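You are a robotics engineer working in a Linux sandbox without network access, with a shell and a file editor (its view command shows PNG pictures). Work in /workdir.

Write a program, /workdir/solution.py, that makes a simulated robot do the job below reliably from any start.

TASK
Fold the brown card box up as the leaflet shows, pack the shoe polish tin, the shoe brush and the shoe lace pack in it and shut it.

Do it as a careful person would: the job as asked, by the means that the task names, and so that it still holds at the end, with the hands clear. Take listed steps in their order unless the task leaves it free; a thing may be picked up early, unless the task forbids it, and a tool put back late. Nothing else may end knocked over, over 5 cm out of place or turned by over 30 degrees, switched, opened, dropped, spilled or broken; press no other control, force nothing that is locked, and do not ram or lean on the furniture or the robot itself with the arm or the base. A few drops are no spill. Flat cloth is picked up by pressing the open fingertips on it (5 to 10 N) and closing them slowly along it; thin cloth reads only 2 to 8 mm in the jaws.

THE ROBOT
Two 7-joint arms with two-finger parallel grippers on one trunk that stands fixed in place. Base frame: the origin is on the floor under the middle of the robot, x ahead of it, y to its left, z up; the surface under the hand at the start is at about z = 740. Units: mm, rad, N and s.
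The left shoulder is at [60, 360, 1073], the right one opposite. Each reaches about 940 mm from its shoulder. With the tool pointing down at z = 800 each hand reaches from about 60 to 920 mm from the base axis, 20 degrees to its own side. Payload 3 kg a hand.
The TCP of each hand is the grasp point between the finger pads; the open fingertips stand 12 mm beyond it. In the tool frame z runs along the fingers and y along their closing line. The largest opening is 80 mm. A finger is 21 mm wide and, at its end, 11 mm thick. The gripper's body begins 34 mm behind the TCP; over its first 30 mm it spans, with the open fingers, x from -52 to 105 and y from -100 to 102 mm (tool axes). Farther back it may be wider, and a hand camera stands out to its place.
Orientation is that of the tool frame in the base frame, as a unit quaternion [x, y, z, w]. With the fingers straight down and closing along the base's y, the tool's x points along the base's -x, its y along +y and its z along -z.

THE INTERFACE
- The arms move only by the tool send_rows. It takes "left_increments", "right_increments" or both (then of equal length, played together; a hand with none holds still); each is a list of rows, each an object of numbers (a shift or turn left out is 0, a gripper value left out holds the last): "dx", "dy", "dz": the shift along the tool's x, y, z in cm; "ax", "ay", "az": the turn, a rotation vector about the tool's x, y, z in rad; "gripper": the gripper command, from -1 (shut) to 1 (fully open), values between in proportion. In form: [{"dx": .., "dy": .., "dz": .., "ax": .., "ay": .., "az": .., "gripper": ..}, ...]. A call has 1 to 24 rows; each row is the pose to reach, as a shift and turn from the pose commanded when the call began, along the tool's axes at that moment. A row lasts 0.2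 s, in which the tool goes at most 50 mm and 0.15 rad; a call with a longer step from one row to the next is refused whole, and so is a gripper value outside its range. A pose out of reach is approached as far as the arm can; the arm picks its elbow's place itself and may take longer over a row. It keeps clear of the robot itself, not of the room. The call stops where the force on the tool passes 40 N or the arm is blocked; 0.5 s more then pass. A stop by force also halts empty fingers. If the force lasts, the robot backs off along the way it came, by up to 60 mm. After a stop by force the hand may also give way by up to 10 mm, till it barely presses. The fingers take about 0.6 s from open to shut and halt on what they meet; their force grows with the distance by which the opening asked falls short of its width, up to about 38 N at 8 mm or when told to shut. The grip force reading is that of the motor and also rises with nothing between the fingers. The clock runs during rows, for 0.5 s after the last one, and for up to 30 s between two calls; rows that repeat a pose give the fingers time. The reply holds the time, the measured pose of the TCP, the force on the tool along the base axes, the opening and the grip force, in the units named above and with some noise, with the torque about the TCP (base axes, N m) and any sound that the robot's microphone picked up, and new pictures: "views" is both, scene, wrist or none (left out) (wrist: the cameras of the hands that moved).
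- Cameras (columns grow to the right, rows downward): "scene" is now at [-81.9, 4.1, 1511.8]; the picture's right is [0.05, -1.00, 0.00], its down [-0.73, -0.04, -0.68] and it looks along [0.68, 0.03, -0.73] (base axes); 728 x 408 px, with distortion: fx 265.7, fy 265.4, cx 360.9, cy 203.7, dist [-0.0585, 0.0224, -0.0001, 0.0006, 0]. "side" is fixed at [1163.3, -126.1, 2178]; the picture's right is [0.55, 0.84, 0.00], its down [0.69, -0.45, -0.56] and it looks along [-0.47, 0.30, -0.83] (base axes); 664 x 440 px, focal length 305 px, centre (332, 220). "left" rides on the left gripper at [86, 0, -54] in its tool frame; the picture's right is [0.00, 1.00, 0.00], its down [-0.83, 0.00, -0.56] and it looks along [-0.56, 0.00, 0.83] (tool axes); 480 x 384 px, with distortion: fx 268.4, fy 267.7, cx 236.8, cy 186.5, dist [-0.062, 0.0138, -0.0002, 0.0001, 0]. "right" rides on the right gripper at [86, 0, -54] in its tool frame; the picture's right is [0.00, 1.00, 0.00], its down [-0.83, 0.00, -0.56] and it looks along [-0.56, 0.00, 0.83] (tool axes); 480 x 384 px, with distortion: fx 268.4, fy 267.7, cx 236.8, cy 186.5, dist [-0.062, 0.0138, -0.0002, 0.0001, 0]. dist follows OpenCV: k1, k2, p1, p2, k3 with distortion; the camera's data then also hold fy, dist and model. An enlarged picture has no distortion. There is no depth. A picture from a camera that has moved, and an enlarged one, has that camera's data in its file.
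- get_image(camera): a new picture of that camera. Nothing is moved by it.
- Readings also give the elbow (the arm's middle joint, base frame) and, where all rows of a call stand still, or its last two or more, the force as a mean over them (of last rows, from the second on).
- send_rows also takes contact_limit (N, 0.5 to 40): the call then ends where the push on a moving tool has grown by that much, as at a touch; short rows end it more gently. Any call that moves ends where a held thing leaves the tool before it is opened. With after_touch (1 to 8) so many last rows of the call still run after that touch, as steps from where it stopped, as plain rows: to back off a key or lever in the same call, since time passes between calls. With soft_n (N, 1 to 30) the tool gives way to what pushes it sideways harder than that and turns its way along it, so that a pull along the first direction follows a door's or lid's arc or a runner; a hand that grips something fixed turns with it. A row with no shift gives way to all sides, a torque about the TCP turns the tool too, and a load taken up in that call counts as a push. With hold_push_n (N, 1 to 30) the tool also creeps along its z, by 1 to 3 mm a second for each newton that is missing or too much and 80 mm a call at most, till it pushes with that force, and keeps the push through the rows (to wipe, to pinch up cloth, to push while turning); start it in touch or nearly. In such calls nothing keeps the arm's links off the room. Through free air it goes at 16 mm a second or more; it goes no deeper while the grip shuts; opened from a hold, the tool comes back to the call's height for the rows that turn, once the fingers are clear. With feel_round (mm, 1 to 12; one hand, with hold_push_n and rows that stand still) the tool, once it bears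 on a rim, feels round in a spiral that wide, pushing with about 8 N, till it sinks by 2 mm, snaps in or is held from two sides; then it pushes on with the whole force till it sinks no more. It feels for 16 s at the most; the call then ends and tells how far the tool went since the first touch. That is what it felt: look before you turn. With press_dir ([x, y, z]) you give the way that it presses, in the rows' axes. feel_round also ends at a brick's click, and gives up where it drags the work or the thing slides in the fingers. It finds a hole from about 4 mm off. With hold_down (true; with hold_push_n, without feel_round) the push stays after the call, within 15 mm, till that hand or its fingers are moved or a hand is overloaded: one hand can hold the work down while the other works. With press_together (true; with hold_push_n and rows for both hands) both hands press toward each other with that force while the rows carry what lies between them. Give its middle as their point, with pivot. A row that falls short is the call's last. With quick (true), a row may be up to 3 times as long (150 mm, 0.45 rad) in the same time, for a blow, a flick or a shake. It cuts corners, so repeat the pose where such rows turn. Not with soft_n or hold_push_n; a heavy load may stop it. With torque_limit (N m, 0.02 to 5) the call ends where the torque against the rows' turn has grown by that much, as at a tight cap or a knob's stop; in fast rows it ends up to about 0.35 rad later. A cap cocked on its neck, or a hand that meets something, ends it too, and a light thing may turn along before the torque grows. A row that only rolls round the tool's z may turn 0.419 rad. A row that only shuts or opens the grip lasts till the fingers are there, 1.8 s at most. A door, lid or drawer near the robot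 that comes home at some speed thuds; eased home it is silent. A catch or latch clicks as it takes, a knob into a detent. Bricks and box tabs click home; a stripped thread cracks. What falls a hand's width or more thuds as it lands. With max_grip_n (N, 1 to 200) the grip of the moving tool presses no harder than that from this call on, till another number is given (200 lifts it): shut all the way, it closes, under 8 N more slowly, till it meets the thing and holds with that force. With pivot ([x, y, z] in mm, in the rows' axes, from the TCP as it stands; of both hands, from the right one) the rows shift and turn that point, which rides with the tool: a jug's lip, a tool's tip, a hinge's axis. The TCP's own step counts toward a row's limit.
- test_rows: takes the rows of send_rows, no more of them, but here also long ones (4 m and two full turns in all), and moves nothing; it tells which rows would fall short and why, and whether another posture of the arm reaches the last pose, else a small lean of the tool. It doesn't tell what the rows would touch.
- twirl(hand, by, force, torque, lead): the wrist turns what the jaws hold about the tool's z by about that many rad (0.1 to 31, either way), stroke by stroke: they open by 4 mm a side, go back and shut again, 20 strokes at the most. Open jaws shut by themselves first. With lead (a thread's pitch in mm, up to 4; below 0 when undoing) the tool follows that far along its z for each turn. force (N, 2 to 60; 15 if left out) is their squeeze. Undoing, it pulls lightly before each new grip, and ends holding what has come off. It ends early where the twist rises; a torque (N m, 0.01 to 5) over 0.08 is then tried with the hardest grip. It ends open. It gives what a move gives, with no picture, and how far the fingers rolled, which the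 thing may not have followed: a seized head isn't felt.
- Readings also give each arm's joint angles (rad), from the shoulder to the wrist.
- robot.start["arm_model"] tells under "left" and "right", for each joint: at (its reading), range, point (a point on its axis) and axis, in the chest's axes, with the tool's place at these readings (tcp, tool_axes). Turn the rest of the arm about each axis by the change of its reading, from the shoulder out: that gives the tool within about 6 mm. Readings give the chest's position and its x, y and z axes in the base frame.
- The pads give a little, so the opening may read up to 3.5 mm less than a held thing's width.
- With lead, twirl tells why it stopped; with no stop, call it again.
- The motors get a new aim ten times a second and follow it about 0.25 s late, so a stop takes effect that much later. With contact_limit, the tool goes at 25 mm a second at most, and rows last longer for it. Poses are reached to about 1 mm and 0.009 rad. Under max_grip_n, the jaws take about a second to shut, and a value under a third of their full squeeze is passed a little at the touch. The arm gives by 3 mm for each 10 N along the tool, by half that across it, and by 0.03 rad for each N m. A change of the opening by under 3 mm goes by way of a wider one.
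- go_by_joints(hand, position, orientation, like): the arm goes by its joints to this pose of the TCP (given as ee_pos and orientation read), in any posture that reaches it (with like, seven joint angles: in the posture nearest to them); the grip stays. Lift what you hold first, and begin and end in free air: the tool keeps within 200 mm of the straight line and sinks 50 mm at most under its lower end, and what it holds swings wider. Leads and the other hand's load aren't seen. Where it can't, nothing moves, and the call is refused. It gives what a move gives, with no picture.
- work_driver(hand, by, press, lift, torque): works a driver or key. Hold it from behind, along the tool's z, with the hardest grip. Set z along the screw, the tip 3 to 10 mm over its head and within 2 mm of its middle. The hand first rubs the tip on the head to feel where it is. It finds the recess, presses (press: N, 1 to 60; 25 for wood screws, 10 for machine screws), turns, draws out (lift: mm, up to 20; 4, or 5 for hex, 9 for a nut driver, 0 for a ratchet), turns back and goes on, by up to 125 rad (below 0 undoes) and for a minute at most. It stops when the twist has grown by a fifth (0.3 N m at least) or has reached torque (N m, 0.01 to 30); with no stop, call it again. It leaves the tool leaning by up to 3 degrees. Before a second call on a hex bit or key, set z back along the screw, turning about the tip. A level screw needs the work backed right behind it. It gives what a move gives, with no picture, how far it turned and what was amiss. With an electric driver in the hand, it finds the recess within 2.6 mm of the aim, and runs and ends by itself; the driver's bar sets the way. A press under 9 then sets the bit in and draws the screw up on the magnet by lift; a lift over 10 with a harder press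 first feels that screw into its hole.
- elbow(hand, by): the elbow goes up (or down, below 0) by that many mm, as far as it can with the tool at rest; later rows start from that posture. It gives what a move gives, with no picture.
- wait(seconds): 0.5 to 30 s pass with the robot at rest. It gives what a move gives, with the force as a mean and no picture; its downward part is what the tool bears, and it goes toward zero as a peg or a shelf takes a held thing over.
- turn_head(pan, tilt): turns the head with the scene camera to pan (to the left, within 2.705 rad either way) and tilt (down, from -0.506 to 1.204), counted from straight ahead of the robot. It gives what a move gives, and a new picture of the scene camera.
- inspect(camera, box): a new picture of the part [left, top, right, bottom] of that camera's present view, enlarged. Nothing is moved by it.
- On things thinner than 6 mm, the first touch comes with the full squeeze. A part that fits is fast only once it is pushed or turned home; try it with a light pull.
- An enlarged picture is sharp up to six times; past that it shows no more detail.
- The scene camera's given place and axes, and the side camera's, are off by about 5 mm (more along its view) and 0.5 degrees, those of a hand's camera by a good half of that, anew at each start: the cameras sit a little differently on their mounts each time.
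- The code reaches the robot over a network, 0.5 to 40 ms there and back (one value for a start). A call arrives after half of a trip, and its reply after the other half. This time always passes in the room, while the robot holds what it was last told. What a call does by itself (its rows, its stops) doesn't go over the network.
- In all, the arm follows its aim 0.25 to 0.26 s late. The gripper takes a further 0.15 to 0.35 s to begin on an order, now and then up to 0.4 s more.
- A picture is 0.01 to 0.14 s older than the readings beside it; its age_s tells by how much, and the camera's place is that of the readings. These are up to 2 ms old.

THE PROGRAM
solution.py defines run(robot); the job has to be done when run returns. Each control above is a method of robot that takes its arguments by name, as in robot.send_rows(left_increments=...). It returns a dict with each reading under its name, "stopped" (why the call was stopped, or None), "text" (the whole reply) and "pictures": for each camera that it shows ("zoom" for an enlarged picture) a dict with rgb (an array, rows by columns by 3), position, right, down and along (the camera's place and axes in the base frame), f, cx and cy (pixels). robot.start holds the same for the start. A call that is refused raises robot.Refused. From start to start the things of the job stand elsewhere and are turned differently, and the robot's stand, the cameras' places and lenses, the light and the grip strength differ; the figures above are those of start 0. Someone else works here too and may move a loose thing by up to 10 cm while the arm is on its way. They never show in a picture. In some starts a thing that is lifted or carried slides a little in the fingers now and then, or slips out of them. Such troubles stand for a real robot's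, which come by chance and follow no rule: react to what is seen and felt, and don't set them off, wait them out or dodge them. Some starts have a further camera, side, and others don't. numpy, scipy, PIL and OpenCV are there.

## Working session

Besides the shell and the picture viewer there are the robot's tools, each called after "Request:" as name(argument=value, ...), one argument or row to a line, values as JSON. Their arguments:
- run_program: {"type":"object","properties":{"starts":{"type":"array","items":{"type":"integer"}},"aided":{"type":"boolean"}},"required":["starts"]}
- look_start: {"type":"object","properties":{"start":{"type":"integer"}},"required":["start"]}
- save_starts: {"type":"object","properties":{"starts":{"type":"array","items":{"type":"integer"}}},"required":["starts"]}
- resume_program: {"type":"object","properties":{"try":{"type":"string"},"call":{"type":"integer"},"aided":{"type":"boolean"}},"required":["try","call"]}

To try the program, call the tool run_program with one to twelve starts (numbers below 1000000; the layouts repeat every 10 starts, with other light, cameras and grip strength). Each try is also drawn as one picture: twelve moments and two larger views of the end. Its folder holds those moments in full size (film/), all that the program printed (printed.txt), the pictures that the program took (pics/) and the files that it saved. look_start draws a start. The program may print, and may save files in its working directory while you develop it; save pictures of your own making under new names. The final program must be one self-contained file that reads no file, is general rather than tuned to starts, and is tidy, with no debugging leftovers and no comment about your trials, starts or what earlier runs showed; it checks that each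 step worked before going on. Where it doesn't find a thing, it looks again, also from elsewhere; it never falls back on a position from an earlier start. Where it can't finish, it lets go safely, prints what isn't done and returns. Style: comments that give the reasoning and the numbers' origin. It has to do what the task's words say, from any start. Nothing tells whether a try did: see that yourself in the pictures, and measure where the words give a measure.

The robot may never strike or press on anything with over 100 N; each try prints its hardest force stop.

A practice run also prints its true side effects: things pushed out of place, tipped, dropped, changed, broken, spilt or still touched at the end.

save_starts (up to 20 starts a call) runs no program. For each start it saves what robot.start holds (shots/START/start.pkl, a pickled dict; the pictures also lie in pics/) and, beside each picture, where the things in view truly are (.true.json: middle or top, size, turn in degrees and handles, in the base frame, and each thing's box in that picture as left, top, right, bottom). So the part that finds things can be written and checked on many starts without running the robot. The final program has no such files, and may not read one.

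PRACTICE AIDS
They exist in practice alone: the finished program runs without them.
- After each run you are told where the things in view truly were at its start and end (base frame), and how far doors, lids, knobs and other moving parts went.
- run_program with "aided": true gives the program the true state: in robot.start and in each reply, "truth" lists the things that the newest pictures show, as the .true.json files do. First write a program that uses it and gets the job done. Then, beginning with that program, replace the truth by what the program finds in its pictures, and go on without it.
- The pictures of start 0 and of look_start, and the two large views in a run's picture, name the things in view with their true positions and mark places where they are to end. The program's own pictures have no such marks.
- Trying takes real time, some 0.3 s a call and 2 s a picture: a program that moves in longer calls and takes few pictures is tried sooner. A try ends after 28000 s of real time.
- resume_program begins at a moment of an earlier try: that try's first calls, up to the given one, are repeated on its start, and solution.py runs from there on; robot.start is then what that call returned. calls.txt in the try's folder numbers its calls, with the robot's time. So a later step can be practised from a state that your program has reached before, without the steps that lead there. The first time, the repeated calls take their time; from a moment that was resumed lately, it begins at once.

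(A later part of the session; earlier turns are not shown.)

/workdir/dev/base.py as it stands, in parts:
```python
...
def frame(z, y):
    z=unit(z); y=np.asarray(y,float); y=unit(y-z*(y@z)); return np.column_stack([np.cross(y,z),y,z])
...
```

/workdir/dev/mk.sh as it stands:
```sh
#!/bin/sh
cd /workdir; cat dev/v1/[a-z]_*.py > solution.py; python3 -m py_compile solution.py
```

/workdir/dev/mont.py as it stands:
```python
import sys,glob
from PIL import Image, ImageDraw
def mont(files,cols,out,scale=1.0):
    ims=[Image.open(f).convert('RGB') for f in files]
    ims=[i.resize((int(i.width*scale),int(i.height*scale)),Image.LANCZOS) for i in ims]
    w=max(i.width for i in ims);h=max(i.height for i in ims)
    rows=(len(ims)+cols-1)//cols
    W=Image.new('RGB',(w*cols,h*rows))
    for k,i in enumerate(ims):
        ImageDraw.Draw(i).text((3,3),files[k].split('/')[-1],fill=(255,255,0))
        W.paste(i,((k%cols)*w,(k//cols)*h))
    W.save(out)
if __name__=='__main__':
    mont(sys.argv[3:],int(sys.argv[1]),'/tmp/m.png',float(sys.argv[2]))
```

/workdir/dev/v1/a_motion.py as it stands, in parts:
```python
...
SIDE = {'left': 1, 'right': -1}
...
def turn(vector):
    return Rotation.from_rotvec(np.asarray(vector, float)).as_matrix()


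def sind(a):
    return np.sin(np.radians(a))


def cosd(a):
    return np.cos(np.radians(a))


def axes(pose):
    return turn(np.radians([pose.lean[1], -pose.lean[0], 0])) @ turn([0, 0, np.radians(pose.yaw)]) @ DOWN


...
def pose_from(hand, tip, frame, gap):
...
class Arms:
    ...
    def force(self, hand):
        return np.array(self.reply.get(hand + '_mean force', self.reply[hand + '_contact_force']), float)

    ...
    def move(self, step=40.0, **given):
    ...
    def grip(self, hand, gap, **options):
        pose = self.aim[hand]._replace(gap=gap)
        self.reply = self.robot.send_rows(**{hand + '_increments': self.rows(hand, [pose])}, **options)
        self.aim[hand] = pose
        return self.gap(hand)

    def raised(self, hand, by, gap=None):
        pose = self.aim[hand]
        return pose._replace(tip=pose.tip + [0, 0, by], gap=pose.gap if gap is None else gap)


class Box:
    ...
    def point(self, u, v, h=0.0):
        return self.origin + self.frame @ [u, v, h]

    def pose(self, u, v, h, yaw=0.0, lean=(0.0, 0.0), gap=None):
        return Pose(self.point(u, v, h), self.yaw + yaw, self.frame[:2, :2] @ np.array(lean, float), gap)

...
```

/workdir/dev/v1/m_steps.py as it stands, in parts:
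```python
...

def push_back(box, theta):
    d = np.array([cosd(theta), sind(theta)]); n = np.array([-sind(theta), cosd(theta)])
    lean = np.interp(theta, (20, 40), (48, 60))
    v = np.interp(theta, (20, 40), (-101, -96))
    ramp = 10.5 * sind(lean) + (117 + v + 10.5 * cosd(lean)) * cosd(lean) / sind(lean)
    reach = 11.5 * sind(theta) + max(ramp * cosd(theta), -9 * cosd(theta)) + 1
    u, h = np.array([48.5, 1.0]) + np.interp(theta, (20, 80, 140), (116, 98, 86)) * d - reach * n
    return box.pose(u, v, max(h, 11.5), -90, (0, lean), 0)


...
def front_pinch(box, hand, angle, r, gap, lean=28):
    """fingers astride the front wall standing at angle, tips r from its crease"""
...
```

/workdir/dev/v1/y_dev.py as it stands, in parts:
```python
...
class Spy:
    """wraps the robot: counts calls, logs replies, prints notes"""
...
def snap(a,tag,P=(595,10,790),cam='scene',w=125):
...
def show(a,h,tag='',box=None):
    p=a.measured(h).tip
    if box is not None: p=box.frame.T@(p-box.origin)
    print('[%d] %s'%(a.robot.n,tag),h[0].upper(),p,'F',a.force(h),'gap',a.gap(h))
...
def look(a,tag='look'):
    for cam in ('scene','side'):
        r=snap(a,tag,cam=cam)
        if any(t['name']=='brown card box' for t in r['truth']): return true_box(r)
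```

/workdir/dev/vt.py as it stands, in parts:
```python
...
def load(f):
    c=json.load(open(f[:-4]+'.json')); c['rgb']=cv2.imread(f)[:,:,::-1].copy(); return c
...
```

```bash
cd /workdir && ls runs/020_start9/*.png; grep -n "" runs/020_start9/printed.txt | cut -c1-200 | head -14; diff <(sed -n '/def push_back/,/^def press/p' runs/020_start9/solution.py) <(sed -n '/def push_back/,/^def press/p' solution.py); sed -n '/^def finish_back/,/^def fold/p' runs/020_start9/solution.py; python3 dev/mont.py 2 1.0 runs/024_start9/s02*.png runs/020_start9/s0[2-4]*.png
```

```text
runs/020_start9/film.png
runs/020_start9/s01_look.png
runs/020_start9/s02_b60.png
runs/020_start9/s03_b120.png
runs/020_start9/s04_b143.png
runs/020_start9/s05_b143.png
runs/020_start9/s06_brest.png
runs/020_start9/s07_look.png
1:[49] look box[590, 11, 741] y2 t0 LfE=-1 Lid=1 RLidw=2 bW=38
2:[51] flap L [ -0.1 171.5   3.4] F [-7.8  2.3 21.5] gap 63.3
3:[53] b60 box[590, 11, 745] y2 t2 LfE=-1 Lid=2 LoW=1 RLidw=6 bW=59
4:[54] 120 R [ 17.3 -92.3  87.4] F [ 1.1 -0.5  0.3] gap 0.0
5:[55] b120 box[590, 11, 749] y2 t4 LWt=1 LbE=-1 LfE=-1 LiW=1 LoW=2 RLidw=16 RfE=-1
6:[56] 143 R [-11.2 -92.   65.4] F [ 0.4 -0.1  0.5] gap 0.0
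7:[57] b143 box[590, 11, 741] y2 t0 LbE=-1 LfE=-1 RLidw=10 RfE=-1
8:[58] 143 R [-11.1 -92.1  65.5] F [ 0.4 -0.1  0.4] gap 0.0
9:[59] b143 box[590, 11, 741] y2 t0 LbE=-1 LfE=-1 RLidw=10 RfE=-1
10:[61] brest box[590, 11, 741] y2 t0 LbE=-1 LfE=-1 Lid=1 RLidw=5 bW=76
11:[63] look box[590, 11, 741] y2 t0 LbE=-1 LfE=-1 RLidw=5
4c4
<     v = np.interp(theta, (20, 40), (-99, -92))
---
>     v = np.interp(theta, (20, 40), (-101, -96))
11,118c11
< def raise_back(a, box):
<     hold = lambda h: box.pose(-14, 20, h, 0, (0, 0), 50)
<     under = push_back(box, 17)
<     aside = under._replace(tip=under.tip + box.frame @ [0, -42, 0])
<     a.move(right=[box.pose(60, -175, 90, -90, (0, 45), 0), aside._replace(tip=aside.tip + [0, 0, 22])])
<     a.move(step=6, right=aside)
<     snap(a, 'aside')
<     a.move(step=15, right=under)
<     a.move(left=[a.raised('left', 85), hold(85), hold(20)])
<     snap(a, 'swap')
<     a.move(step=8, left=hold(-4.5))
<     show(a, 'left', 'hold', box); snap(a, 'hold')
<     a.move(step=12, right=[push_back(box, t) for t in (25, 35, 50, 65, 80)])
<     a.reply = a.robot.wait(seconds=1.5)
<     show(a, 'right', '80', box); snap(a, 'b80')
<     a.move(step=20, right=[push_back(box, t) for t in (60, 45, 33)])
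<     snap(a, 'b30')
<     a.move(left=[hold(75), flap_hold(box, 'left', 75), flap_hold(box, 'left', 10)])
<     a.move(step=5, left=flap_hold(box, 'left', -5)); show(a, 'left', 'flap', box)
<     a.move(step=15, right=[push_back(box, t) for t in (45, 60)])
<     snap(a, 'b60')
<     a.move(step=15, right=[push_back(box, t) for t in (80, 100, 120)])
<     show(a, 'right', '120', box); snap(a, 'b120')
<     a.move(step=15, right=[push_back(box, t) for t in (132, 143)])
<     a.reply = a.robot.wait(seconds=5)
<     show(a, 'right', '144', box); snap(a, 'b144')
<     a.move(step=20, right=[push_back(box, t) for t in (130, 115, 100, 80, 70)])
<     snap(a, 'brest')
<     a.move(right=box.pose(100, -190, 110, -90, (0, 45), 0))
< 
< 
< def finish_back(a, box):
<     a.move(step=5, left=flap_hold(box, 'left', 10))
<     a.move(step=5, left=flap_hold(box, 'left', -5)); show(a, 'left', 'flap', box)
<     a.move(step=15, right=[push_back(box, t) for t in (35, 45, 60)])
<     snap(a, 'b60')
<     a.move(step=15, right=[push_back(box, t) for t in (80, 90, 100, 120)])
<     show(a, 'right', '120', box); snap(a, 'b120')
<     a.move(step=15, right=[push_back(box, t) for t in (132, 143)])
<     show(a, 'right', '143', box); snap(a, 'b143')
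<     a.reply = a.robot.wait(seconds=4)
<     show(a, 'right', '143', box); snap(a, 'b143')
<     a.move(step=20, right=[push_back(box, t) for t in (130, 115, 100, 90, 80, 70)])
<     snap(a, 'brest')
<     a.move(right=box.pose(100, -190, 110, -90, (0, 45), 0))
< import pickle, time
< np.set_printoptions(precision=1, suppress=True, linewidth=200)
< SHORT={'left':'L','right':'R','front':'f','back':'b','wall':'W','outer':'o','inner':'i','ear':'E','top':'t','lid':'Lid','wing':'w','tuck':'tuck','flap':''}
< def tdict(r):
<     return {''.join(SHORT[w] for w in t['name'].split()[3:]):t for t in r.get('truth',[]) if 'now' in t}
< def truth(r,only=None):
<     out=['%s=%.0f'%(k,t['now']) for k,t in sorted(tdict(r).items()) if (k in only if only else abs(t['now'])>0.5)]
<     for t in r.get('truth',[]):
<         if t['name']=='brown card box': out.insert(0,'box%s y%.0f t%s'%([int(x) for x in t['centre']],t['yaw']+90,t['tilt']))
<     return ' '.join(out)
< def proj(c,P):
<     d=np.asarray(P,float)-c['position']; z=d@c['along']
<     return np.array([c['f']*(d@c['right'])/z+c['cx'],c['f']*(d@c['down'])/z+c['cy']])
< class Spy:
<     """wraps the robot: counts calls, logs replies, prints notes"""
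<     def __init__(s,r,n0=0): s._r=r; s.start=r.start; s.Refused=r.Refused; s.n=n0; s.log=[]; s.cams={}; s.k=0; s.only=None
<     def __getattr__(s,name):
<         f=getattr(s._r,name)
<         def g(**kw):
<             r=f(**kw); s.n+=1
<             s.log.append((s.n,name,{k:v for k,v in kw.items()},{k:v for k,v in r.items() if k!='pictures'})); pickle.dump(s.log,open('log.pkl','wb'))
<             if name in('send_rows','wait'):
<                 notes=[l[:230] for l in r['text'].split('\n') if l.strip() and (l.split(':')[0] not in r or 'reach' in l or 'ound' in l) and 'joints allow' not in l and 'icture' not in l]
<                 if notes or r['stopped']: print('   NOTE',s.n,r['stopped'],notes)
<             return r
<         return g
< CAM9={}
< def snap(a,tag,P=(610,10,790),cam='scene',w=125):
<     s=a.robot
<     if cam not in s.cams: s.cams[cam]=(s.start.get('pictures',{}).get(cam) or s.get_image(camera=cam)['pictures'][cam])
<     c=s.cams[cam]
<     if cam=='side': w=w*0.8
<     u=proj(c,P); h=w*c['rgb'].shape[0]/c['rgb'].shape[1]
<     r=s.inspect(camera=cam,box=[int(u[0]-w/2),int(u[1]-h/2),int(u[0]+w/2),int(u[1]+h/2)])
<     s.k+=1
<     cv2.imwrite('s%02d_%s.png'%(s.k,tag),r['pictures']['zoom']['rgb'][:,:,::-1])
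<     print('[%d] %s'%(s.n,tag),truth(r,s.only))
<     return r
< def wsnap(a,tag,hand):
<     s=a.robot; r=s.get_image(camera=hand); s.k+=1
<     cv2.imwrite('s%02d_%s.png'%(s.k,tag),r['pictures'][hand]['rgb'][:,:,::-1])
<     print('[%d] %s'%(s.n,tag),truth(r,s.only))
<     return r
< def show(a,h,tag='',box=None):
<     p=a.measured(h).tip
<     if box is not None: p=box.frame.T@(p-box.origin)
<     print('[%d] %s'%(a.robot.n,tag),h[0].upper(),p,'F',a.force(h),'gap',a.gap(h))
< def true_box(r):
<     T=tdict(r); b=[t for t in r['truth'] if t['name']=='brown card box'][0]
<     yaw=b['yaw']+90
<     if 'LoW' in T and 'RoW' in T:
<         d=np.array(T['LoW']['pivot'])-T['RoW']['pivot']; yaw=0.5*yaw+0.5*np.degrees(np.arctan2(-d[0],d[1]))
<     return Box([b['centre'][0],b['centre'][1],740.0],yaw,{k:t['now'] for k,t in T.items()})
< def look(a,tag='look'):
<     for cam in ('scene','side'):
<         r=snap(a,tag,cam=cam)
<         if any(t['name']=='brown card box' for t in r['truth']): return true_box(r)
< 
< def run(robot):
<     a=Arms(Spy(robot,47))
<     box=look(a)
<     finish_back(a,box)
<     box=look(a)
---
> def press(a, hand, touch, depth=6.5):
def finish_back(a, box):
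    a.move(step=5, left=flap_hold(box, 'left', 10))
    a.move(step=5, left=flap_hold(box, 'left', -5)); show(a, 'left', 'flap', box)
    a.move(step=15, right=[push_back(box, t) for t in (35, 45, 60)])
    snap(a, 'b60')
    a.move(step=15, right=[push_back(box, t) for t in (80, 90, 100, 120)])
    show(a, 'right', '120', box); snap(a, 'b120')
    a.move(step=15, right=[push_back(box, t) for t in (132, 143)])
    show(a, 'right', '143', box); snap(a, 'b143')
    a.reply = a.robot.wait(seconds=4)
    show(a, 'right', '143', box); snap(a, 'b143')
    a.move(step=20, right=[push_back(box, t) for t in (130, 115, 100, 90, 80, 70)])
    snap(a, 'brest')
    a.move(right=box.pose(100, -190, 110, -90, (0, 45), 0))
import pickle, time
np.set_printoptions(precision=1, suppress=True, linewidth=200)
SHORT={'left':'L','right':'R','front':'f','back':'b','wall':'W','outer':'o','inner':'i','ear':'E','top':'t','lid':'Lid','wing':'w','tuck':'tuck','flap':''}
def tdict(r):
    return {''.join(SHORT[w] for w in t['name'].split()[3:]):t for t in r.get('truth',[]) if 'now' in t}
def truth(r,only=None):
    out=['%s=%.0f'%(k,t['now']) for k,t in sorted(tdict(r).items()) if (k in only if only else abs(t['now'])>0.5)]
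    for t in r.get('truth',[]):
        if t['name']=='brown card box': out.insert(0,'box%s y%.0f t%s'%([int(x) for x in t['centre']],t['yaw']+90,t['tilt']))
    return ' '.join(out)
def proj(c,P):
    d=np.asarray(P,float)-c['position']; z=d@c['along']
    return np.array([c['f']*(d@c['right'])/z+c['cx'],c['f']*(d@c['down'])/z+c['cy']])
class Spy:
    """wraps the robot: counts calls, logs replies, prints notes"""
    def __init__(s,r,n0=0): s._r=r; s.start=r.start; s.Refused=r.Refused; s.n=n0; s.log=[]; s.cams={}; s.k=0; s.only=None
    def __getattr__(s,name):
        f=getattr(s._r,name)
        def g(**kw):
            r=f(**kw); s.n+=1
            s.log.append((s.n,name,{k:v for k,v in kw.items()},{k:v for k,v in r.items() if k!='pictures'})); pickle.dump(s.log,open('log.pkl','wb'))
            if name in('send_rows','wait'):
                notes=[l[:230] for l in r['text'].split('\n') if l.strip() and (l.split(':')[0] not in r or 'reach' in l or 'ound' in l) and 'joints allow' not in l and 'icture' not in l]
                if notes or r['stopped']: print('   NOTE',s.n,r['stopped'],notes)
            return r
        return g
CAM9={}
def snap(a,tag,P=(610,10,790),cam='scene',w=125):
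    s=a.robot
    if cam not in s.cams: s.cams[cam]=(s.start.get('pictures',{}).get(cam) or s.get_image(camera=cam)['pictures'][cam])
    c=s.cams[cam]
    if cam=='side': w=w*0.8
    u=proj(c,P); h=w*c['rgb'].shape[0]/c['rgb'].shape[1]
    r=s.inspect(camera=cam,box=[int(u[0]-w/2),int(u[1]-h/2),int(u[0]+w/2),int(u[1]+h/2)])
    s.k+=1
    cv2.imwrite('s%02d_%s.png'%(s.k,tag),r['pictures']['zoom']['rgb'][:,:,::-1])
    print('[%d] %s'%(s.n,tag),truth(r,s.only))
    return r
def wsnap(a,tag,hand):
    s=a.robot; r=s.get_image(camera=hand); s.k+=1
    cv2.imwrite('s%02d_%s.png'%(s.k,tag),r['pictures'][hand]['rgb'][:,:,::-1])
    print('[%d] %s'%(s.n,tag),truth(r,s.only))
    return r
def show(a,h,tag='',box=None):
    p=a.measured(h).tip
    if box is not None: p=box.frame.T@(p-box.origin)
    print('[%d] %s'%(a.robot.n,tag),h[0].upper(),p,'F',a.force(h),'gap',a.gap(h))
def true_box(r):
    T=tdict(r); b=[t for t in r['truth'] if t['name']=='brown card box'][0]
    yaw=b['yaw']+90
    if 'LoW' in T and 'RoW' in T:
        d=np.array(T['LoW']['pivot'])-T['RoW']['pivot']; yaw=0.5*yaw+0.5*np.degrees(np.arctan2(-d[0],d[1]))
    return Box([b['centre'][0],b['centre'][1],740.0],yaw,{k:t['now'] for k,t in T.items()})
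def look(a,tag='look'):
    for cam in ('scene','side'):
        r=snap(a,tag,cam=cam)
        if any(t['name']=='brown card box' for t in r['truth']): return true_box(r)

def run(robot):
    a=Arms(Spy(robot,47))
    box=look(a)
    finish_back(a,box)
    box=look(a)
```

View /tmp/m.png

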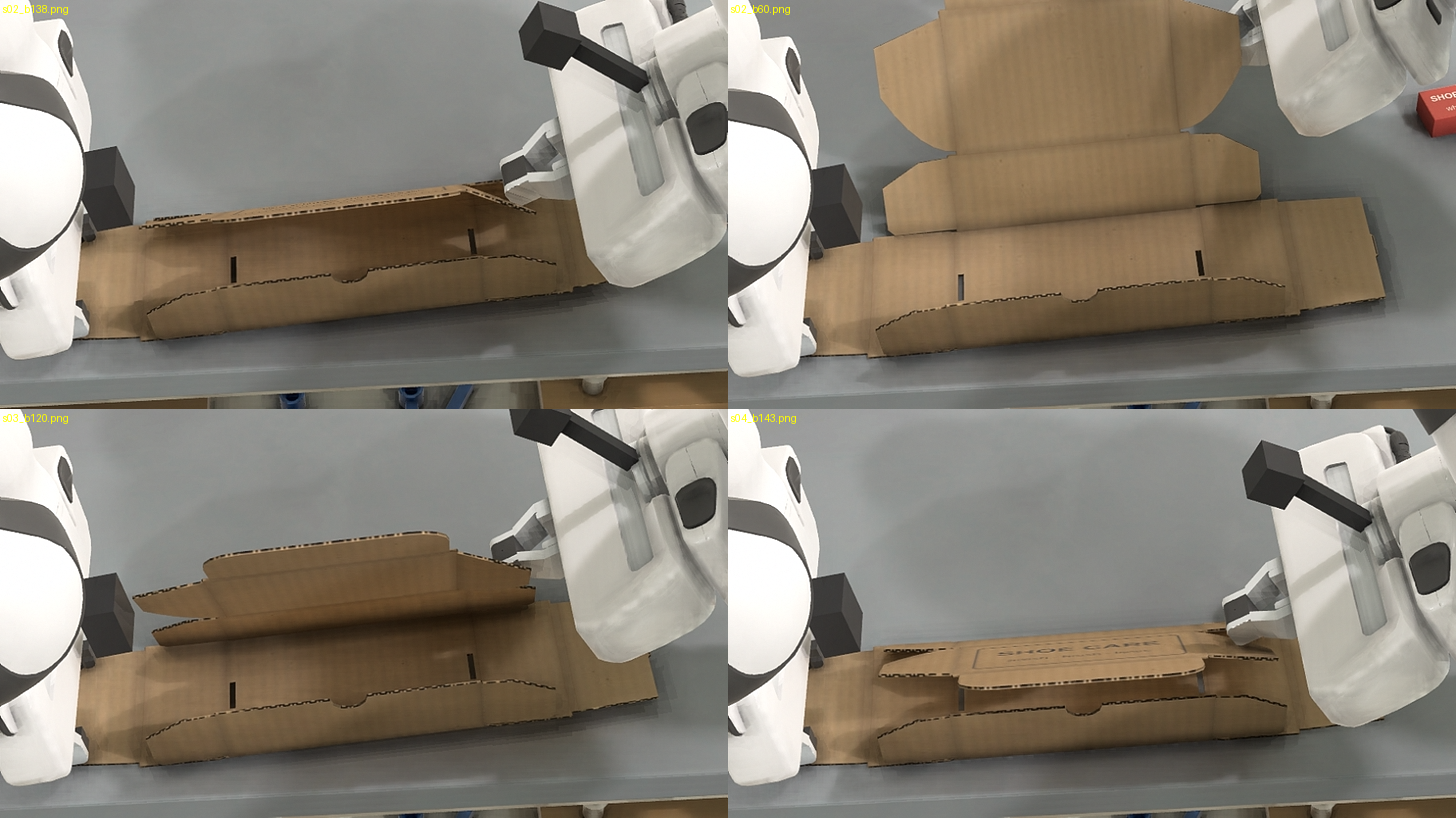

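```bash
cd /workdir && grep -E "\] (13[0-9]|14[0-9]|15[0-9]|16[0-9]|f1[0-9]+|over|fover) " runs/01[0-9]_start9/printed.txt | cut -c6-170 | head -50; python3 - <<'E'
import pickle
s=pickle.load(open('shots/9/start.pkl','rb'))
for j in s['arm_model']['right']['joints'] if 'joints' in s['arm_model']['right'] else []: print(j['range'],j['at'])
E
sed -n 1,60p dev/kin.py
```

```text
013_start9/printed.txt:[15] f120 box[593, 9, 751] y5 t12 bW=13 fW=91
013_start9/printed.txt:[16] 140 R [-27.2 -67.9  23.9] F [-1.7  0.   1. ] gap 0.0
013_start9/printed.txt:[17] f140 box[592, 9, 741] y6 t0 LoW=1 RoW=1 fW=124
013_start9/printed.txt:[18] 155 R [-18.9 -68.1  18. ] F [-3.6  1.3  2. ] gap 0.0
013_start9/printed.txt:[19] f155 box[593, 8, 741] y7 t0 LfE=-3 RfE=-3 fW=139
013_start9/printed.txt:[20] 165 R [-12.5 -67.   16.5] F [-12.   -0.6   6.3] gap 0.0
013_start9/printed.txt:[21] f165 box[596, 7, 741] y9 t0 LfE=-10 RfE=-10 RoW=1 fW=143
014_start9/printed.txt:[36] f15 box[587, 12, 741] y1 t0 fW=134
015_start9/printed.txt:[44] 144 R [ -24.4 -103.1   69.1] F [ 0.   0.1 -0. ] gap 0.0
016_start9/printed.txt:[23] f122 box[611, 13, 741] y3 t0 bW=13 fW=1
016_start9/printed.txt:[25] over R [-37.8 -66.3  29.6] F [-1.6  0.3 -0.5] gap 0.0
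016_start9/printed.txt:[26] fover box[612, 12, 741] y4 t0 bW=13 fW=1
016_start9/printed.txt:[44] 144 R [ -24.1 -104.8   68.9] F [ 0.   0.  -0.1] gap 0.0
017_start9/printed.txt:[23] f122 box[587, 12, 741] y1 t0 LoW=1 bW=11 fW=117
017_start9/printed.txt:[25] over R [-21.7 -66.1  24.9] F [-0.5 -0.3  1.2] gap 0.0
017_start9/printed.txt:[26] fover box[588, 12, 741] y1 t0 LfE=-1 RfE=-1 bW=11 fW=136
017_start9/printed.txt:[49] 144 R [-23.3 -95.   70.1] F [ 0.1 -0.1 -0. ] gap 0.0
019_start9/printed.txt:[23] f122 box[589, 11, 741] y1 t0 bW=22 fW=111
019_start9/printed.txt:[24] 134 R [-29.3 -66.1  24.8] F [-1.5  0.1  0.3] gap 0.0
019_start9/printed.txt:[25] 137 R [-26.2 -66.1  24.6] F [-1.7 -0.1  0.3] gap 0.0
019_start9/printed.txt:[26] 140 R [-22.9 -66.3  24.2] F [-1.8  0.4  0.5] gap 0.0
019_start9/printed.txt:[27] 143 R [-20.3 -65.8  24.2] F [-1.5  0.2  0.6] gap 0.0
019_start9/printed.txt:[28] 146 R [-16.9 -65.9  24.1] F [-3.   0.6  0.7] gap 0.0
019_start9/printed.txt:[29] over R [-16.7 -65.9  24.1] F [-2.3 -0.   0.4] gap 0.0
019_start9/printed.txt:[30] fover box[590, 11, 741] y2 t0 LfE=-2 RfE=-2 bW=22 fW=138
019_start9/printed.txt:[54] 144 R [-23.9 -92.4  71.6] F [ 1.1 -0.7  0.1] gap 0.0
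import numpy as np, pickle
from scipy.spatial.transform import Rotation as Rot
S=pickle.load(open('/workdir/shots/0/start.pkl','rb'))
CH=np.array([0,0,1073.])
def fk(h,q):
    m=S['arm_model'][h]; R=np.eye(3); t=np.zeros(3); pts=[];axs=[]
    for i in range(7):
        p=np.array(m['point'][i]); a=np.array(m['axis'][i]); a/=np.linalg.norm(a)
        pts.append(R@p+t+CH); axs.append(R@a)
        Ri=Rot.from_rotvec(a*(q[i]-m['at'][i])).as_matrix()
        t=t+R@(p-Ri@p); R=R@Ri
    return R@np.array(m['tcp'])+t+CH, R@np.array(m['tool_axes']).T, np.array(pts), np.array(axs)
def ik(h,p,Rt,q0,n=60,pull=0.0):
    m=S['arm_model'][h]; rg=np.array(m['range']); q=np.array(q0,float)
    for _ in range(n):
        P,R,pts,axs=fk(h,q)
        e=np.r_[(p-P)/300,Rot.from_matrix(Rt@R.T).as_rotvec()]
        J=np.vstack([np.cross(axs,P-pts).T/300,axs.T])
        Ji=J.T@np.linalg.inv(J@J.T+1e-3*np.eye(6))
        dq=Ji@e+pull*(np.eye(7)-Ji@J)@(rg.mean(1)-q)
        q=np.clip(q+dq*min(1,0.3/max(1e-9,abs(dq).max())),rg[:,0],rg[:,1])
        if np.linalg.norm(e)<1e-4: break
    return q,np.linalg.norm(e[:3])*300,np.linalg.norm(e[3:])
```

```bash
cd /workdir && cat > dev/v1/z_run.py <<'E'

def run(robot):
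    a=Arms(Spy(robot,138))
    a.aim['left']=a.aim['left']._replace(gap=0); a.aim['right']=a.aim['right']._replace(gap=4)
    box=look(a)
    for dz in (2,2,1,1,1,1,1,1):
        a.move(step=1, right=[a.raised('right',-dz)]*2)
        show(a,'right','down',box); snap(a,'d')
        if a.force('right')[2]>14: break
    a.grip('right',50); snap(a,'open')
    a.move(right=a.raised('right',80)); snap(a,'up')
E
sh dev/mk.sh; sed -n 136,140p runs/023_start9/calls.txt
```

```text
136 194.3 s send_rows
137 195.8 s wait
138 195.9 s inspect
139 197.8 s send_rows
140 198.9 s send_rows
```

Request:
resume_program(
  try="023_start9",
  call=137,
  aided=true,
)

```text
start 9: the program ran to its end; ended at 206 s after 20 calls; force stops 0; side effects: care box front is still touched; picture: runs/025_start9/film.png
truly, at the start (base frame, mm): brown card box middle [613.0, -2.0, 741.0], turned -90.0 degrees; shoe polish tin middle [624.0, 334.0, 749.0], turned -86.0 degrees; brown card box inside top [617.0, -2.0, 742.0], turned -90.0 degrees; shoe brush middle [615.0, -334.0, 751.0], turned -88.0 degrees; shoe lace pack middle [728.0, -262.0, 749.0], turned -78.0 degrees; brown card box right front ear middle [541.0, -101.0, 741.0], turned to -0.0 degrees (shut 90.0, open 0.0); brown card box right inner wall middle [614.0, -165.0, 741.0], turned to -0.0 degrees (shut 90.0, open 0.0); brown card box right wall top middle [614.0, -137.0, 741.0], turned to -0.0 degrees (shut 90.0, open 0.0); brown card box left inner wall middle [613.0, 161.0, 741.0], turned to -0.0 degrees (shut 90.0, open 0.0); brown card box right outer wall middle [613.0, -109.0, 741.0], turned to -0.0 degrees (shut 90.0, open 0.0); brown card box left wall top middle [613.0, 134.0, 741.0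], turned to -0.0 degrees (shut 90.0, open 0.0); brown card box left outer wall middle [613.0, 105.0, 741.0], turned to -0.0 degrees (shut 90.0, open 0.0); brown card box left front ear middle [540.0, 97.0, 741.0], turned to -0.0 degrees (shut 90.0, open 0.0); brown card box left back ear middle [686.0, 98.0, 741.0], turned to 0.0 degrees (shut 90.0, open 0.0); brown card box front wall middle [539.0, -2.0, 741.0], turned to 0.0 degrees (shut 90.0, open 0.0); brown card box right back ear middle [686.0, -101.0, 741.0], turned to 0.0 degrees (shut 90.0, open 0.0)
truly, at the end (base frame, mm): brown card box middle [590.0, 11.0, 741.0], turned -88.0 degrees; shoe polish tin middle [624.0, 334.0, 749.0], turned -86.0 degrees; brown card box inside top [594.0, 11.0, 742.0], turned -88.0 degrees; shoe brush middle [615.0, -334.0, 751.0], turned -88.0 degrees; shoe lace pack middle [728.0, -262.0, 749.0], turned -78.0 degrees; brown card box right inner wall middle [593.0, -81.0, 796.0], turned to 70.5 degrees (shut 90.0, open 0.0); brown card box left front ear middle [558.0, 96.0, 765.0], turned to 66.6 degrees (shut 90.0, open 0.0); brown card box front wall middle [542.0, 9.0, 767.0], turned to 89.9 degrees (shut 90.0, open 0.0); brown card box right wall top middle [594.0, -104.0, 783.0], turned to 34.6 degrees (shut 90.0, open 0.0); brown card box right front ear middle [565.0, -70.0, 765.0], turned to 86.7 degrees (shut 90.0, open 0.0); brown card box right outer wall middle [594.0, -87.0, 761.0], turned to 49.5 degrees (shut 90.0, open 0.0); brown card box left outer wall middle [587.0, 118.0, 741.0], turned to 0.8 degrees (shut 90.0, open 0.0); brown card box right lid wing middle [681.0, -77.0, 834.0], turned to 16.5 degrees (shut 90.0, open 0.0); brown card box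 left back ear middle [630.0, 101.0, 771.0], turned to 60.9 degrees (shut 90.0, open 0.0); brown card box left wall top middle [586.0, 146.0, 742.0], turned to 0.1 degrees (shut 90.0, open 0.0); brown card box back wall middle [650.0, 13.0, 765.0], turned to 64.4 degrees (shut 90.0, open 0.0)
truly, parts that move: brown card box right front ear turns from 90 (shut) to 0 (open) degrees: -0 at the start, -0 to 90.1 on the way, 86.7 at the end; brown card box right inner wall turns from 90 (shut) to 0 (open) degrees: -0 at the start, -0 to 119.2 on the way, 70.5 at the end; brown card box right wall top turns from 90 (shut) to 0 (open) degrees: -0 at the start, -0.2 to 66.5 on the way, 34.6 at the end; brown card box left inner wall turns from 90 (shut) to 0 (open) degrees: -0 at the start, -0 to 0.1 on the way, 0.1 at the end; brown card box right outer wall turns from 90 (shut) to 0 (open) degrees: -0 at the start, -0 to 90.5 on the way, 49.5 at the end; brown card box left wall top turns from 90 (shut) to 0 (open) degrees: -0 at the start, -0 to 0.1 on the way, 0.1 at the end; brown card box left outer wall turns from 90 (shut) to 0 (open) degrees: -0 at the start, -0 to 7.9 on the way, 0.8 at the end; brown card box left front ear turns from 90 (shut) to 0 (open) degrees: -0 at the start, -0 to 66.7 on the way, 66.6 at the end
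[140] look box[590, 10, 741] y2 t0 LbE=61 LfE=67 LoW=1 RWt=60 RbE=90 RfE=90 RiW=119 RoW=90 bW=64 fW=90
[141] down R [ -5.1 -78.2  11.3] F [0.1 0.3 2.6] gap 6.6
[142] d box[591, 10, 741] y2 t0 LbE=61 LfE=67 LoW=1 RWt=60 RbE=90 RfE=90 RiW=119 RoW=90 bW=64 fW=90
[143] down R [ -5.  -78.   11.3] F [-1.9 -0.7  7.7] gap 6.8
[144] d box[591, 10, 741] y2 t0 LbE=61 LfE=67 LoW=1 RWt=59 RbE=90 RfE=90 RiW=119 RoW=90 bW=64 fW=90
[145] down R [ -4.9 -77.9  11.1] F [-2.9 -2.1  8.6] gap 6.8
[146] d box[591, 10, 741] y2 t0 LbE=61 LfE=67 LoW=1 RWt=59 RbE=90 RfE=90 RiW=119 RoW=90 bW=64 fW=90
[147] down R [ -4.5 -76.3  10.8] F [-2.3  1.4 10. ] gap 9.7
[148] d box[591, 10, 741] y2 t0 LbE=61 LfE=67 LoW=1 RWt=55 RbE=90 RfE=90 RiW=119 RoW=90 bW=64 fW=90
[149] down R [ -4.5 -76.3  10.8] F [-3.1  1.6 10.2] gap 9.7
[150] d box[591, 10, 741] y2 t0 LbE=61 LfE=67 LoW=1 RWt=55 RbE=90 RfE=90 RiW=119 RoW=90 bW=64 fW=90
[151] down R [ -4.4 -76.3  10.8] F [-3.   1.5 12.4] gap 9.7
[152] d box[591, 10, 741] y2 t0 LbE=61 LfE=67 LoW=1 RWt=55 RbE=90 RfE=90 RiW=119 RoW=90 bW=64 fW=90
[153] down R [ -4.4 -76.3  10.7] F [-2.5  0.4 15.4] gap 9.8
[154] d box[591, 10, 741] y2 t0 LbE=61 LfE=67 LoW=1 RWt=55 RbE=90 RfE=90 RiW=119 RoW=90 bW=64 fW=90
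[156] open box[591, 11, 741] y2 t0 LbE=61 LfE=67 LoW=1 RWt=51 RbE=89 RfE=89 RiW=102 RoW=89 bW=64 fW=90
[158] up box[590, 11, 741] y2 t0 LbE=61 LfE=67 LoW=1 RLidw=16 RWt=35 RbE=67 RfE=87 RiW=70 RoW=50 fW=90
```

```bash
cd /workdir && python3 - <<'E'
s=open('dev/v1/m_steps.py').read()
s=s.replace("def push_back(box, theta):","def push_back(box, theta, s=-1):")
s=s.replace("(-101, -96))","(-99, -92))")
s=s.replace("return box.pose(u, v, max(h, 11.5), -90, (0, lean), 0)","return box.pose(u, -v * s, max(h, 11.5), 90 * s, (0, -lean * s), 0)")
open('dev/v1/m_steps.py','w').write(s)
E
cat > dev/v1/z_run.py <<'E'

def run(robot):
    a=Arms(Spy(robot,138))
    a.aim['left']=a.aim['left']._replace(gap=0); a.aim['right']=a.aim['right']._replace(gap=4)
    box=look(a)
    a.grip('right',12)
    a.move(step=3,right=box.pose(-14,-77.5,14,0,(0,0),12))
    a.grip('left',26)
    a.move(left=[front_pinch(box,'left',90,90,26), box.pose(-20,170,130,0,(0,-20),0), box.pose(80,190,110,70,(0,-50),0)])
    p=push_back(box,52,1)
    a.move(left=[p._replace(tip=p.tip+box.frame@[0,45,0]),p])
    snap(a,'behind')
    a.move(step=10,left=[push_back(box,t,1) for t in (65,80,90)])
    snap(a,'b90')
    a.move(step=3,right=box.pose(-14,-78.5,14,0,(0,0),12))
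    a.grip('right',4)
    show(a,'right','sq',box); snap(a,'sq')
    for dz in (3,2,2,2,2,2):
        a.move(step=1, right=[a.raised('right',-dz)]*2)
        show(a,'right','down',box); snap(a,'d')
        if a.force('right')[2]>12: break
    a.reply=a.robot.wait(seconds=5); show(a,'right','down',box); snap(a,'d')
    a.grip('right',50); snap(a,'open')
    a.move(right=a.raised('right',80)); snap(a,'up')
E
sh dev/mk.sh
```

```text
(no output)
```

Request:
resume_program(
  try="023_start9",
  call=137,
  aided=true,
)

```text
start 9: the program ran to its end; ended at 226 s after 27 calls; force stops 0; side effects: care box left dust is still touched; care box right side is still touched; care box right inner is still touched; picture: runs/026_start9/film.png
truly, at the start (base frame, mm): brown card box middle [613.0, -2.0, 741.0], turned -90.0 degrees; shoe polish tin middle [624.0, 334.0, 749.0], turned -86.0 degrees; brown card box inside top [617.0, -2.0, 742.0], turned -90.0 degrees; shoe brush middle [615.0, -334.0, 751.0], turned -88.0 degrees; shoe lace pack middle [728.0, -262.0, 749.0], turned -78.0 degrees; brown card box right front ear middle [541.0, -101.0, 741.0], turned to -0.0 degrees (shut 90.0, open 0.0); brown card box right inner wall middle [614.0, -165.0, 741.0], turned to -0.0 degrees (shut 90.0, open 0.0); brown card box right wall top middle [614.0, -137.0, 741.0], turned to -0.0 degrees (shut 90.0, open 0.0); brown card box left inner wall middle [613.0, 161.0, 741.0], turned to -0.0 degrees (shut 90.0, open 0.0); brown card box right outer wall middle [613.0, -109.0, 741.0], turned to -0.0 degrees (shut 90.0, open 0.0); brown card box left wall top middle [613.0, 134.0, 741.0], turned to -0.0 degrees (shut 90.0, open 0.0); brown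 card box left outer wall middle [613.0, 105.0, 741.0], turned to -0.0 degrees (shut 90.0, open 0.0); brown card box left front ear middle [540.0, 97.0, 741.0], turned to -0.0 degrees (shut 90.0, open 0.0); brown card box left back ear middle [686.0, 98.0, 741.0], turned to 0.0 degrees (shut 90.0, open 0.0); brown card box front wall middle [539.0, -2.0, 741.0], turned to 0.0 degrees (shut 90.0, open 0.0); brown card box right back ear middle [686.0, -101.0, 741.0], turned to 0.0 degrees (shut 90.0, open 0.0)
truly, at the end (base frame, mm): brown card box middle [567.0, -15.0, 792.0], turned -79.0 degrees; shoe polish tin middle [624.0, 334.0, 749.0], turned -86.0 degrees; brown card box inside top [571.0, -14.0, 792.0], turned -79.0 degrees; shoe brush middle [615.0, -334.0, 751.0], turned -88.0 degrees; shoe lace pack middle [728.0, -262.0, 749.0], turned -78.0 degrees; brown card box right inner wall middle [583.0, -65.0, 846.0], turned to 93.7 degrees (shut 90.0, open 0.0); brown card box right outer wall middle [585.0, -90.0, 833.0], turned to 85.3 degrees (shut 90.0, open 0.0); brown card box left lid wing middle [631.0, 104.0, 859.0], turned to 9.0 degrees (shut 90.0, open 0.0); brown card box right wall top middle [588.0, -85.0, 860.0], turned to 30.8 degrees (shut 90.0, open 0.0); brown card box right front ear middle [555.0, -91.0, 837.0], turned to 88.7 degrees (shut 90.0, open 0.0); brown card box right back ear middle [622.0, -79.0, 831.0], turned to 87.4 degrees (shut 90.0, open 0.0); brown card box left back ear middle [594.0, 83.0, 798.0], turned to 60.7 degrees (shut 90.0, open 0.0); brown card box front wall middle [520.0, -18.0, 824.0], turned to 84.0 degrees (shut 90.0, open 0.0); brown card box back wall middle [627.0, -1.0, 807.0], turned to 68.2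 degrees (shut 90.0, open 0.0); brown card box right lid wing middle [661.0, -72.0, 894.0], turned to 16.5 degrees (shut 90.0, open 0.0); brown card box lid middle [650.0, 16.0, 874.0], turned to 14.5 degrees (shut 90.0, open 0.0)
truly, parts that move: brown card box right front ear turns from 90 (shut) to 0 (open) degrees: -0 at the start, -0 to 89.6 on the way, 88.7 at the end; brown card box right inner wall turns from 90 (shut) to 0 (open) degrees: -0 at the start, -0 to 121.7 on the way, 93.7 at the end; brown card box right wall top turns from 90 (shut) to 0 (open) degrees: -0 at the start, -0 to 59.8 on the way, 30.8 at the end; brown card box left inner wall turns from 90 (shut) to 0 (open) degrees: -0 at the start, -0 to 0.1 on the way, 0.1 at the end; brown card box right outer wall turns from 90 (shut) to 0 (open) degrees: -0 at the start, -0 to 90.2 on the way, 85.3 at the end; brown card box left wall top turns from 90 (shut) to 0 (open) degrees: -0 at the start, -0 to 0.1 on the way, 0.1 at the end; brown card box left outer wall turns from 90 (shut) to 0 (open) degrees: -0 at the start, -0 to 0.8 on the way, 0.8 at the end; brown card box left front ear turns from 90 (shut) to 0 (open) degrees: -0 at the start, -0 to 66.6 on the way, 66.6 at the end
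[140] look box[590, 10, 741] y2 t0 LbE=61 LfE=67 LoW=1 RWt=60 RbE=90 RfE=90 RiW=119 RoW=90 bW=64 fW=90
[146] behind box[585, 8, 741] y2 t0 LLidw=1 LbE=61 RLidw=16 RWt=55 RbE=89 RfE=89 RiW=116 RoW=90 bW=64 fW=90
[148] b90 box[572, 10, 745] y12 t3 LLidw=9 LbE=61 Lid=12 RLidw=16 RWt=56 RbE=90 RfE=90 RiW=119 RoW=90 bW=64 fW=90
[150] sq R [-14.1 -78.6  14.9] F [-1.3 -1.4  3. ] gap 8.8
[151] sq box[573, 10, 744] y11 t4 LLidw=10 LbE=61 Lid=14 RLidw=16 RWt=58 RbE=90 RfE=90 RiW=122 RoW=90 bW=65 fW=90
[152] down R [-14.1 -78.5  14.6] F [-3.  -1.8  9. ] gap 8.9
[153] d box[573, 10, 744] y11 t3 LLidw=10 LbE=61 Lid=14 RLidw=16 RWt=59 RbE=90 RfE=90 RiW=121 RoW=90 bW=65 fW=90
[154] down R [-13.5 -78.2  13.9] F [-3.  -2.1 10. ] gap 8.6
[155] d box[573, 10, 744] y11 t2 LLidw=10 LbE=61 Lid=15 RLidw=16 RWt=59 RbE=90 RfE=90 RiW=121 RoW=90 bW=65 fW=90
[156] down R [-12.5 -78.1  12.7] F [-0.6 -2.1 10.8] gap 8.6
[157] d box[573, 11, 743] y11 t1 LLidw=12 LbE=61 Lid=18 RLidw=16 RWt=59 RbE=90 RfE=90 RiW=121 RoW=90 bW=65 fW=90
[158] down R [-12.2 -78.   11.6] F [-2.9 -4.4 13.1] gap 8.6
[159] d box[574, 11, 742] y10 t1 LLidw=12 LbE=61 Lid=21 RLidw=16 RWt=60 RbE=90 RfE=90 RiW=120 RoW=90 bW=65 fW=90
[160] down R [-11.9 -77.5  11.5] F [-2.3 -2.9 13.6] gap 8.5
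[161] d box[575, 11, 742] y10 t1 LLidw=12 LbE=61 Lid=22 RLidw=16 RWt=60 RbE=90 RfE=90 RiW=120 RoW=90 bW=66 fW=90
[163] open box[568, -6, 741] y17 t0 LLidw=1 LbE=61 Lid=9 RWt=43 RbE=88 RfE=89 RiW=91 RoW=87 bW=66 fW=85
[165] up box[567, -15, 792] y11 t14 LLidw=9 LbE=61 Lid=14 RLidw=16 RWt=31 RbE=87 RfE=89 RiW=94 RoW=85 bW=68 fW=84
```

```bash
cd /workdir
cat >> dev/v1/m_steps.py <<'E'


def pitched(box, hand, pose, u, h, degrees):
    spin = turn(box.frame[:, 1] * np.radians(degrees))
    pivot = box.point(u, 0, h)
    return pose_from(hand, pivot + spin @ (pose.tip - pivot), spin @ axes(pose), pose.gap)


def wing_pinch(box, hand, angle, out, gap, lean=66):
    s = SIDE[hand]
    return pitched(box, hand, box.pose(48.5, (82 + out) * s, 110, 90 * s, (0, -lean * s), gap), 48.5, 1, 90 - angle)


def roll_in(a, box, hand, u=-12):
    s = SIDE[hand]
    def fork(w, h, tilt, gap):
        """fingers along v, the inner pad's tip corner at w inside the side crease"""
        w, h = np.array([w, h]) - gap / 2 * np.array([cosd(tilt), sind(tilt)])
        return box.pose(u, (81 - w) * s, h, 0, (0, -tilt * s), gap)
    a.move(**{hand: [box.pose(-10, 215 * s, 60, 45 * s, (0, -35 * s), 34), fork(-115, 62, 27, 34)]})
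    a.move(step=14, **{hand: [fork(-72, 60, 27, 34), fork(-42, 76, 27, 34), fork(-12, 84, 25, 34)]})
    snap(a, 't0')
    a.move(step=8, **{hand: [fork(10, 80, 25, 34), fork(23, 68, 25, 34)]})
    a.move(step=6, **{hand: [fork(28, 56, 25, 34)]})
    show(a, hand, 't90', box); snap(a, 't90')
    a.move(step=6, **{hand: [fork(30, 43, 15, 34), fork(31, 26, 0, 34)]})
    show(a, hand, 't130', box); snap(a, 't130')
    a.move(step=3, **{hand: [fork(28, 26, 0, 34)]})
    a.grip(hand, 22)
    a.move(step=5, **{hand: [fork(19, 24, 0, 22), fork(18, 13, 0, 22)]})
    show(a, hand, 't160', box); snap(a, 't160')
    a.move(step=3, **{hand: [fork(13.5, 13, 0, 22)]})
    a.grip(hand, 4)
    show(a, hand, 'shut', box); snap(a, 'shut')
    for dz in (3, 2, 2, 2, 2):
        a.move(step=1, **{hand: [a.raised(hand, -dz)] * 2})
        show(a, hand, 'down', box); snap(a, 'd')
        if a.force(hand)[2] > 9: break
    a.grip(hand, 70); snap(a, 'open')
E
cat > dev/v1/z_run.py <<'E'

def run(robot):
    a=Arms(Spy(robot,120))
    a.aim['left']=a.aim['left']._replace(gap=0); a.aim['right']=a.aim['right']._replace(gap=0)
    box=look(a)
    a.grip('left',26)
    a.move(left=[front_pinch(box,'left',85,90,26), box.pose(-20,170,130,0,(0,-20),40), box.pose(70,190,120,70,(0,-50),40),wing_pinch(box,'left',64,60,40)])
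    a.move(step=15,left=wing_pinch(box,'left',64,0,40))
    snap(a,'astride')
    print(a.grip('left',0))
    a.move(step=8,left=[wing_pinch(box,'left',t,0,0) for t in (72,81,90)])
    show(a,'left','b90',box); box=look(a)
    roll_in(a,box,'right')
E
sh dev/mk.sh; sed -n 119,122p runs/023_start9/calls.txt
```

```text
119 175.0 s inspect
120 176.8 s send_rows
121 176.9 s inspect
122 180.2 s send_rows
```

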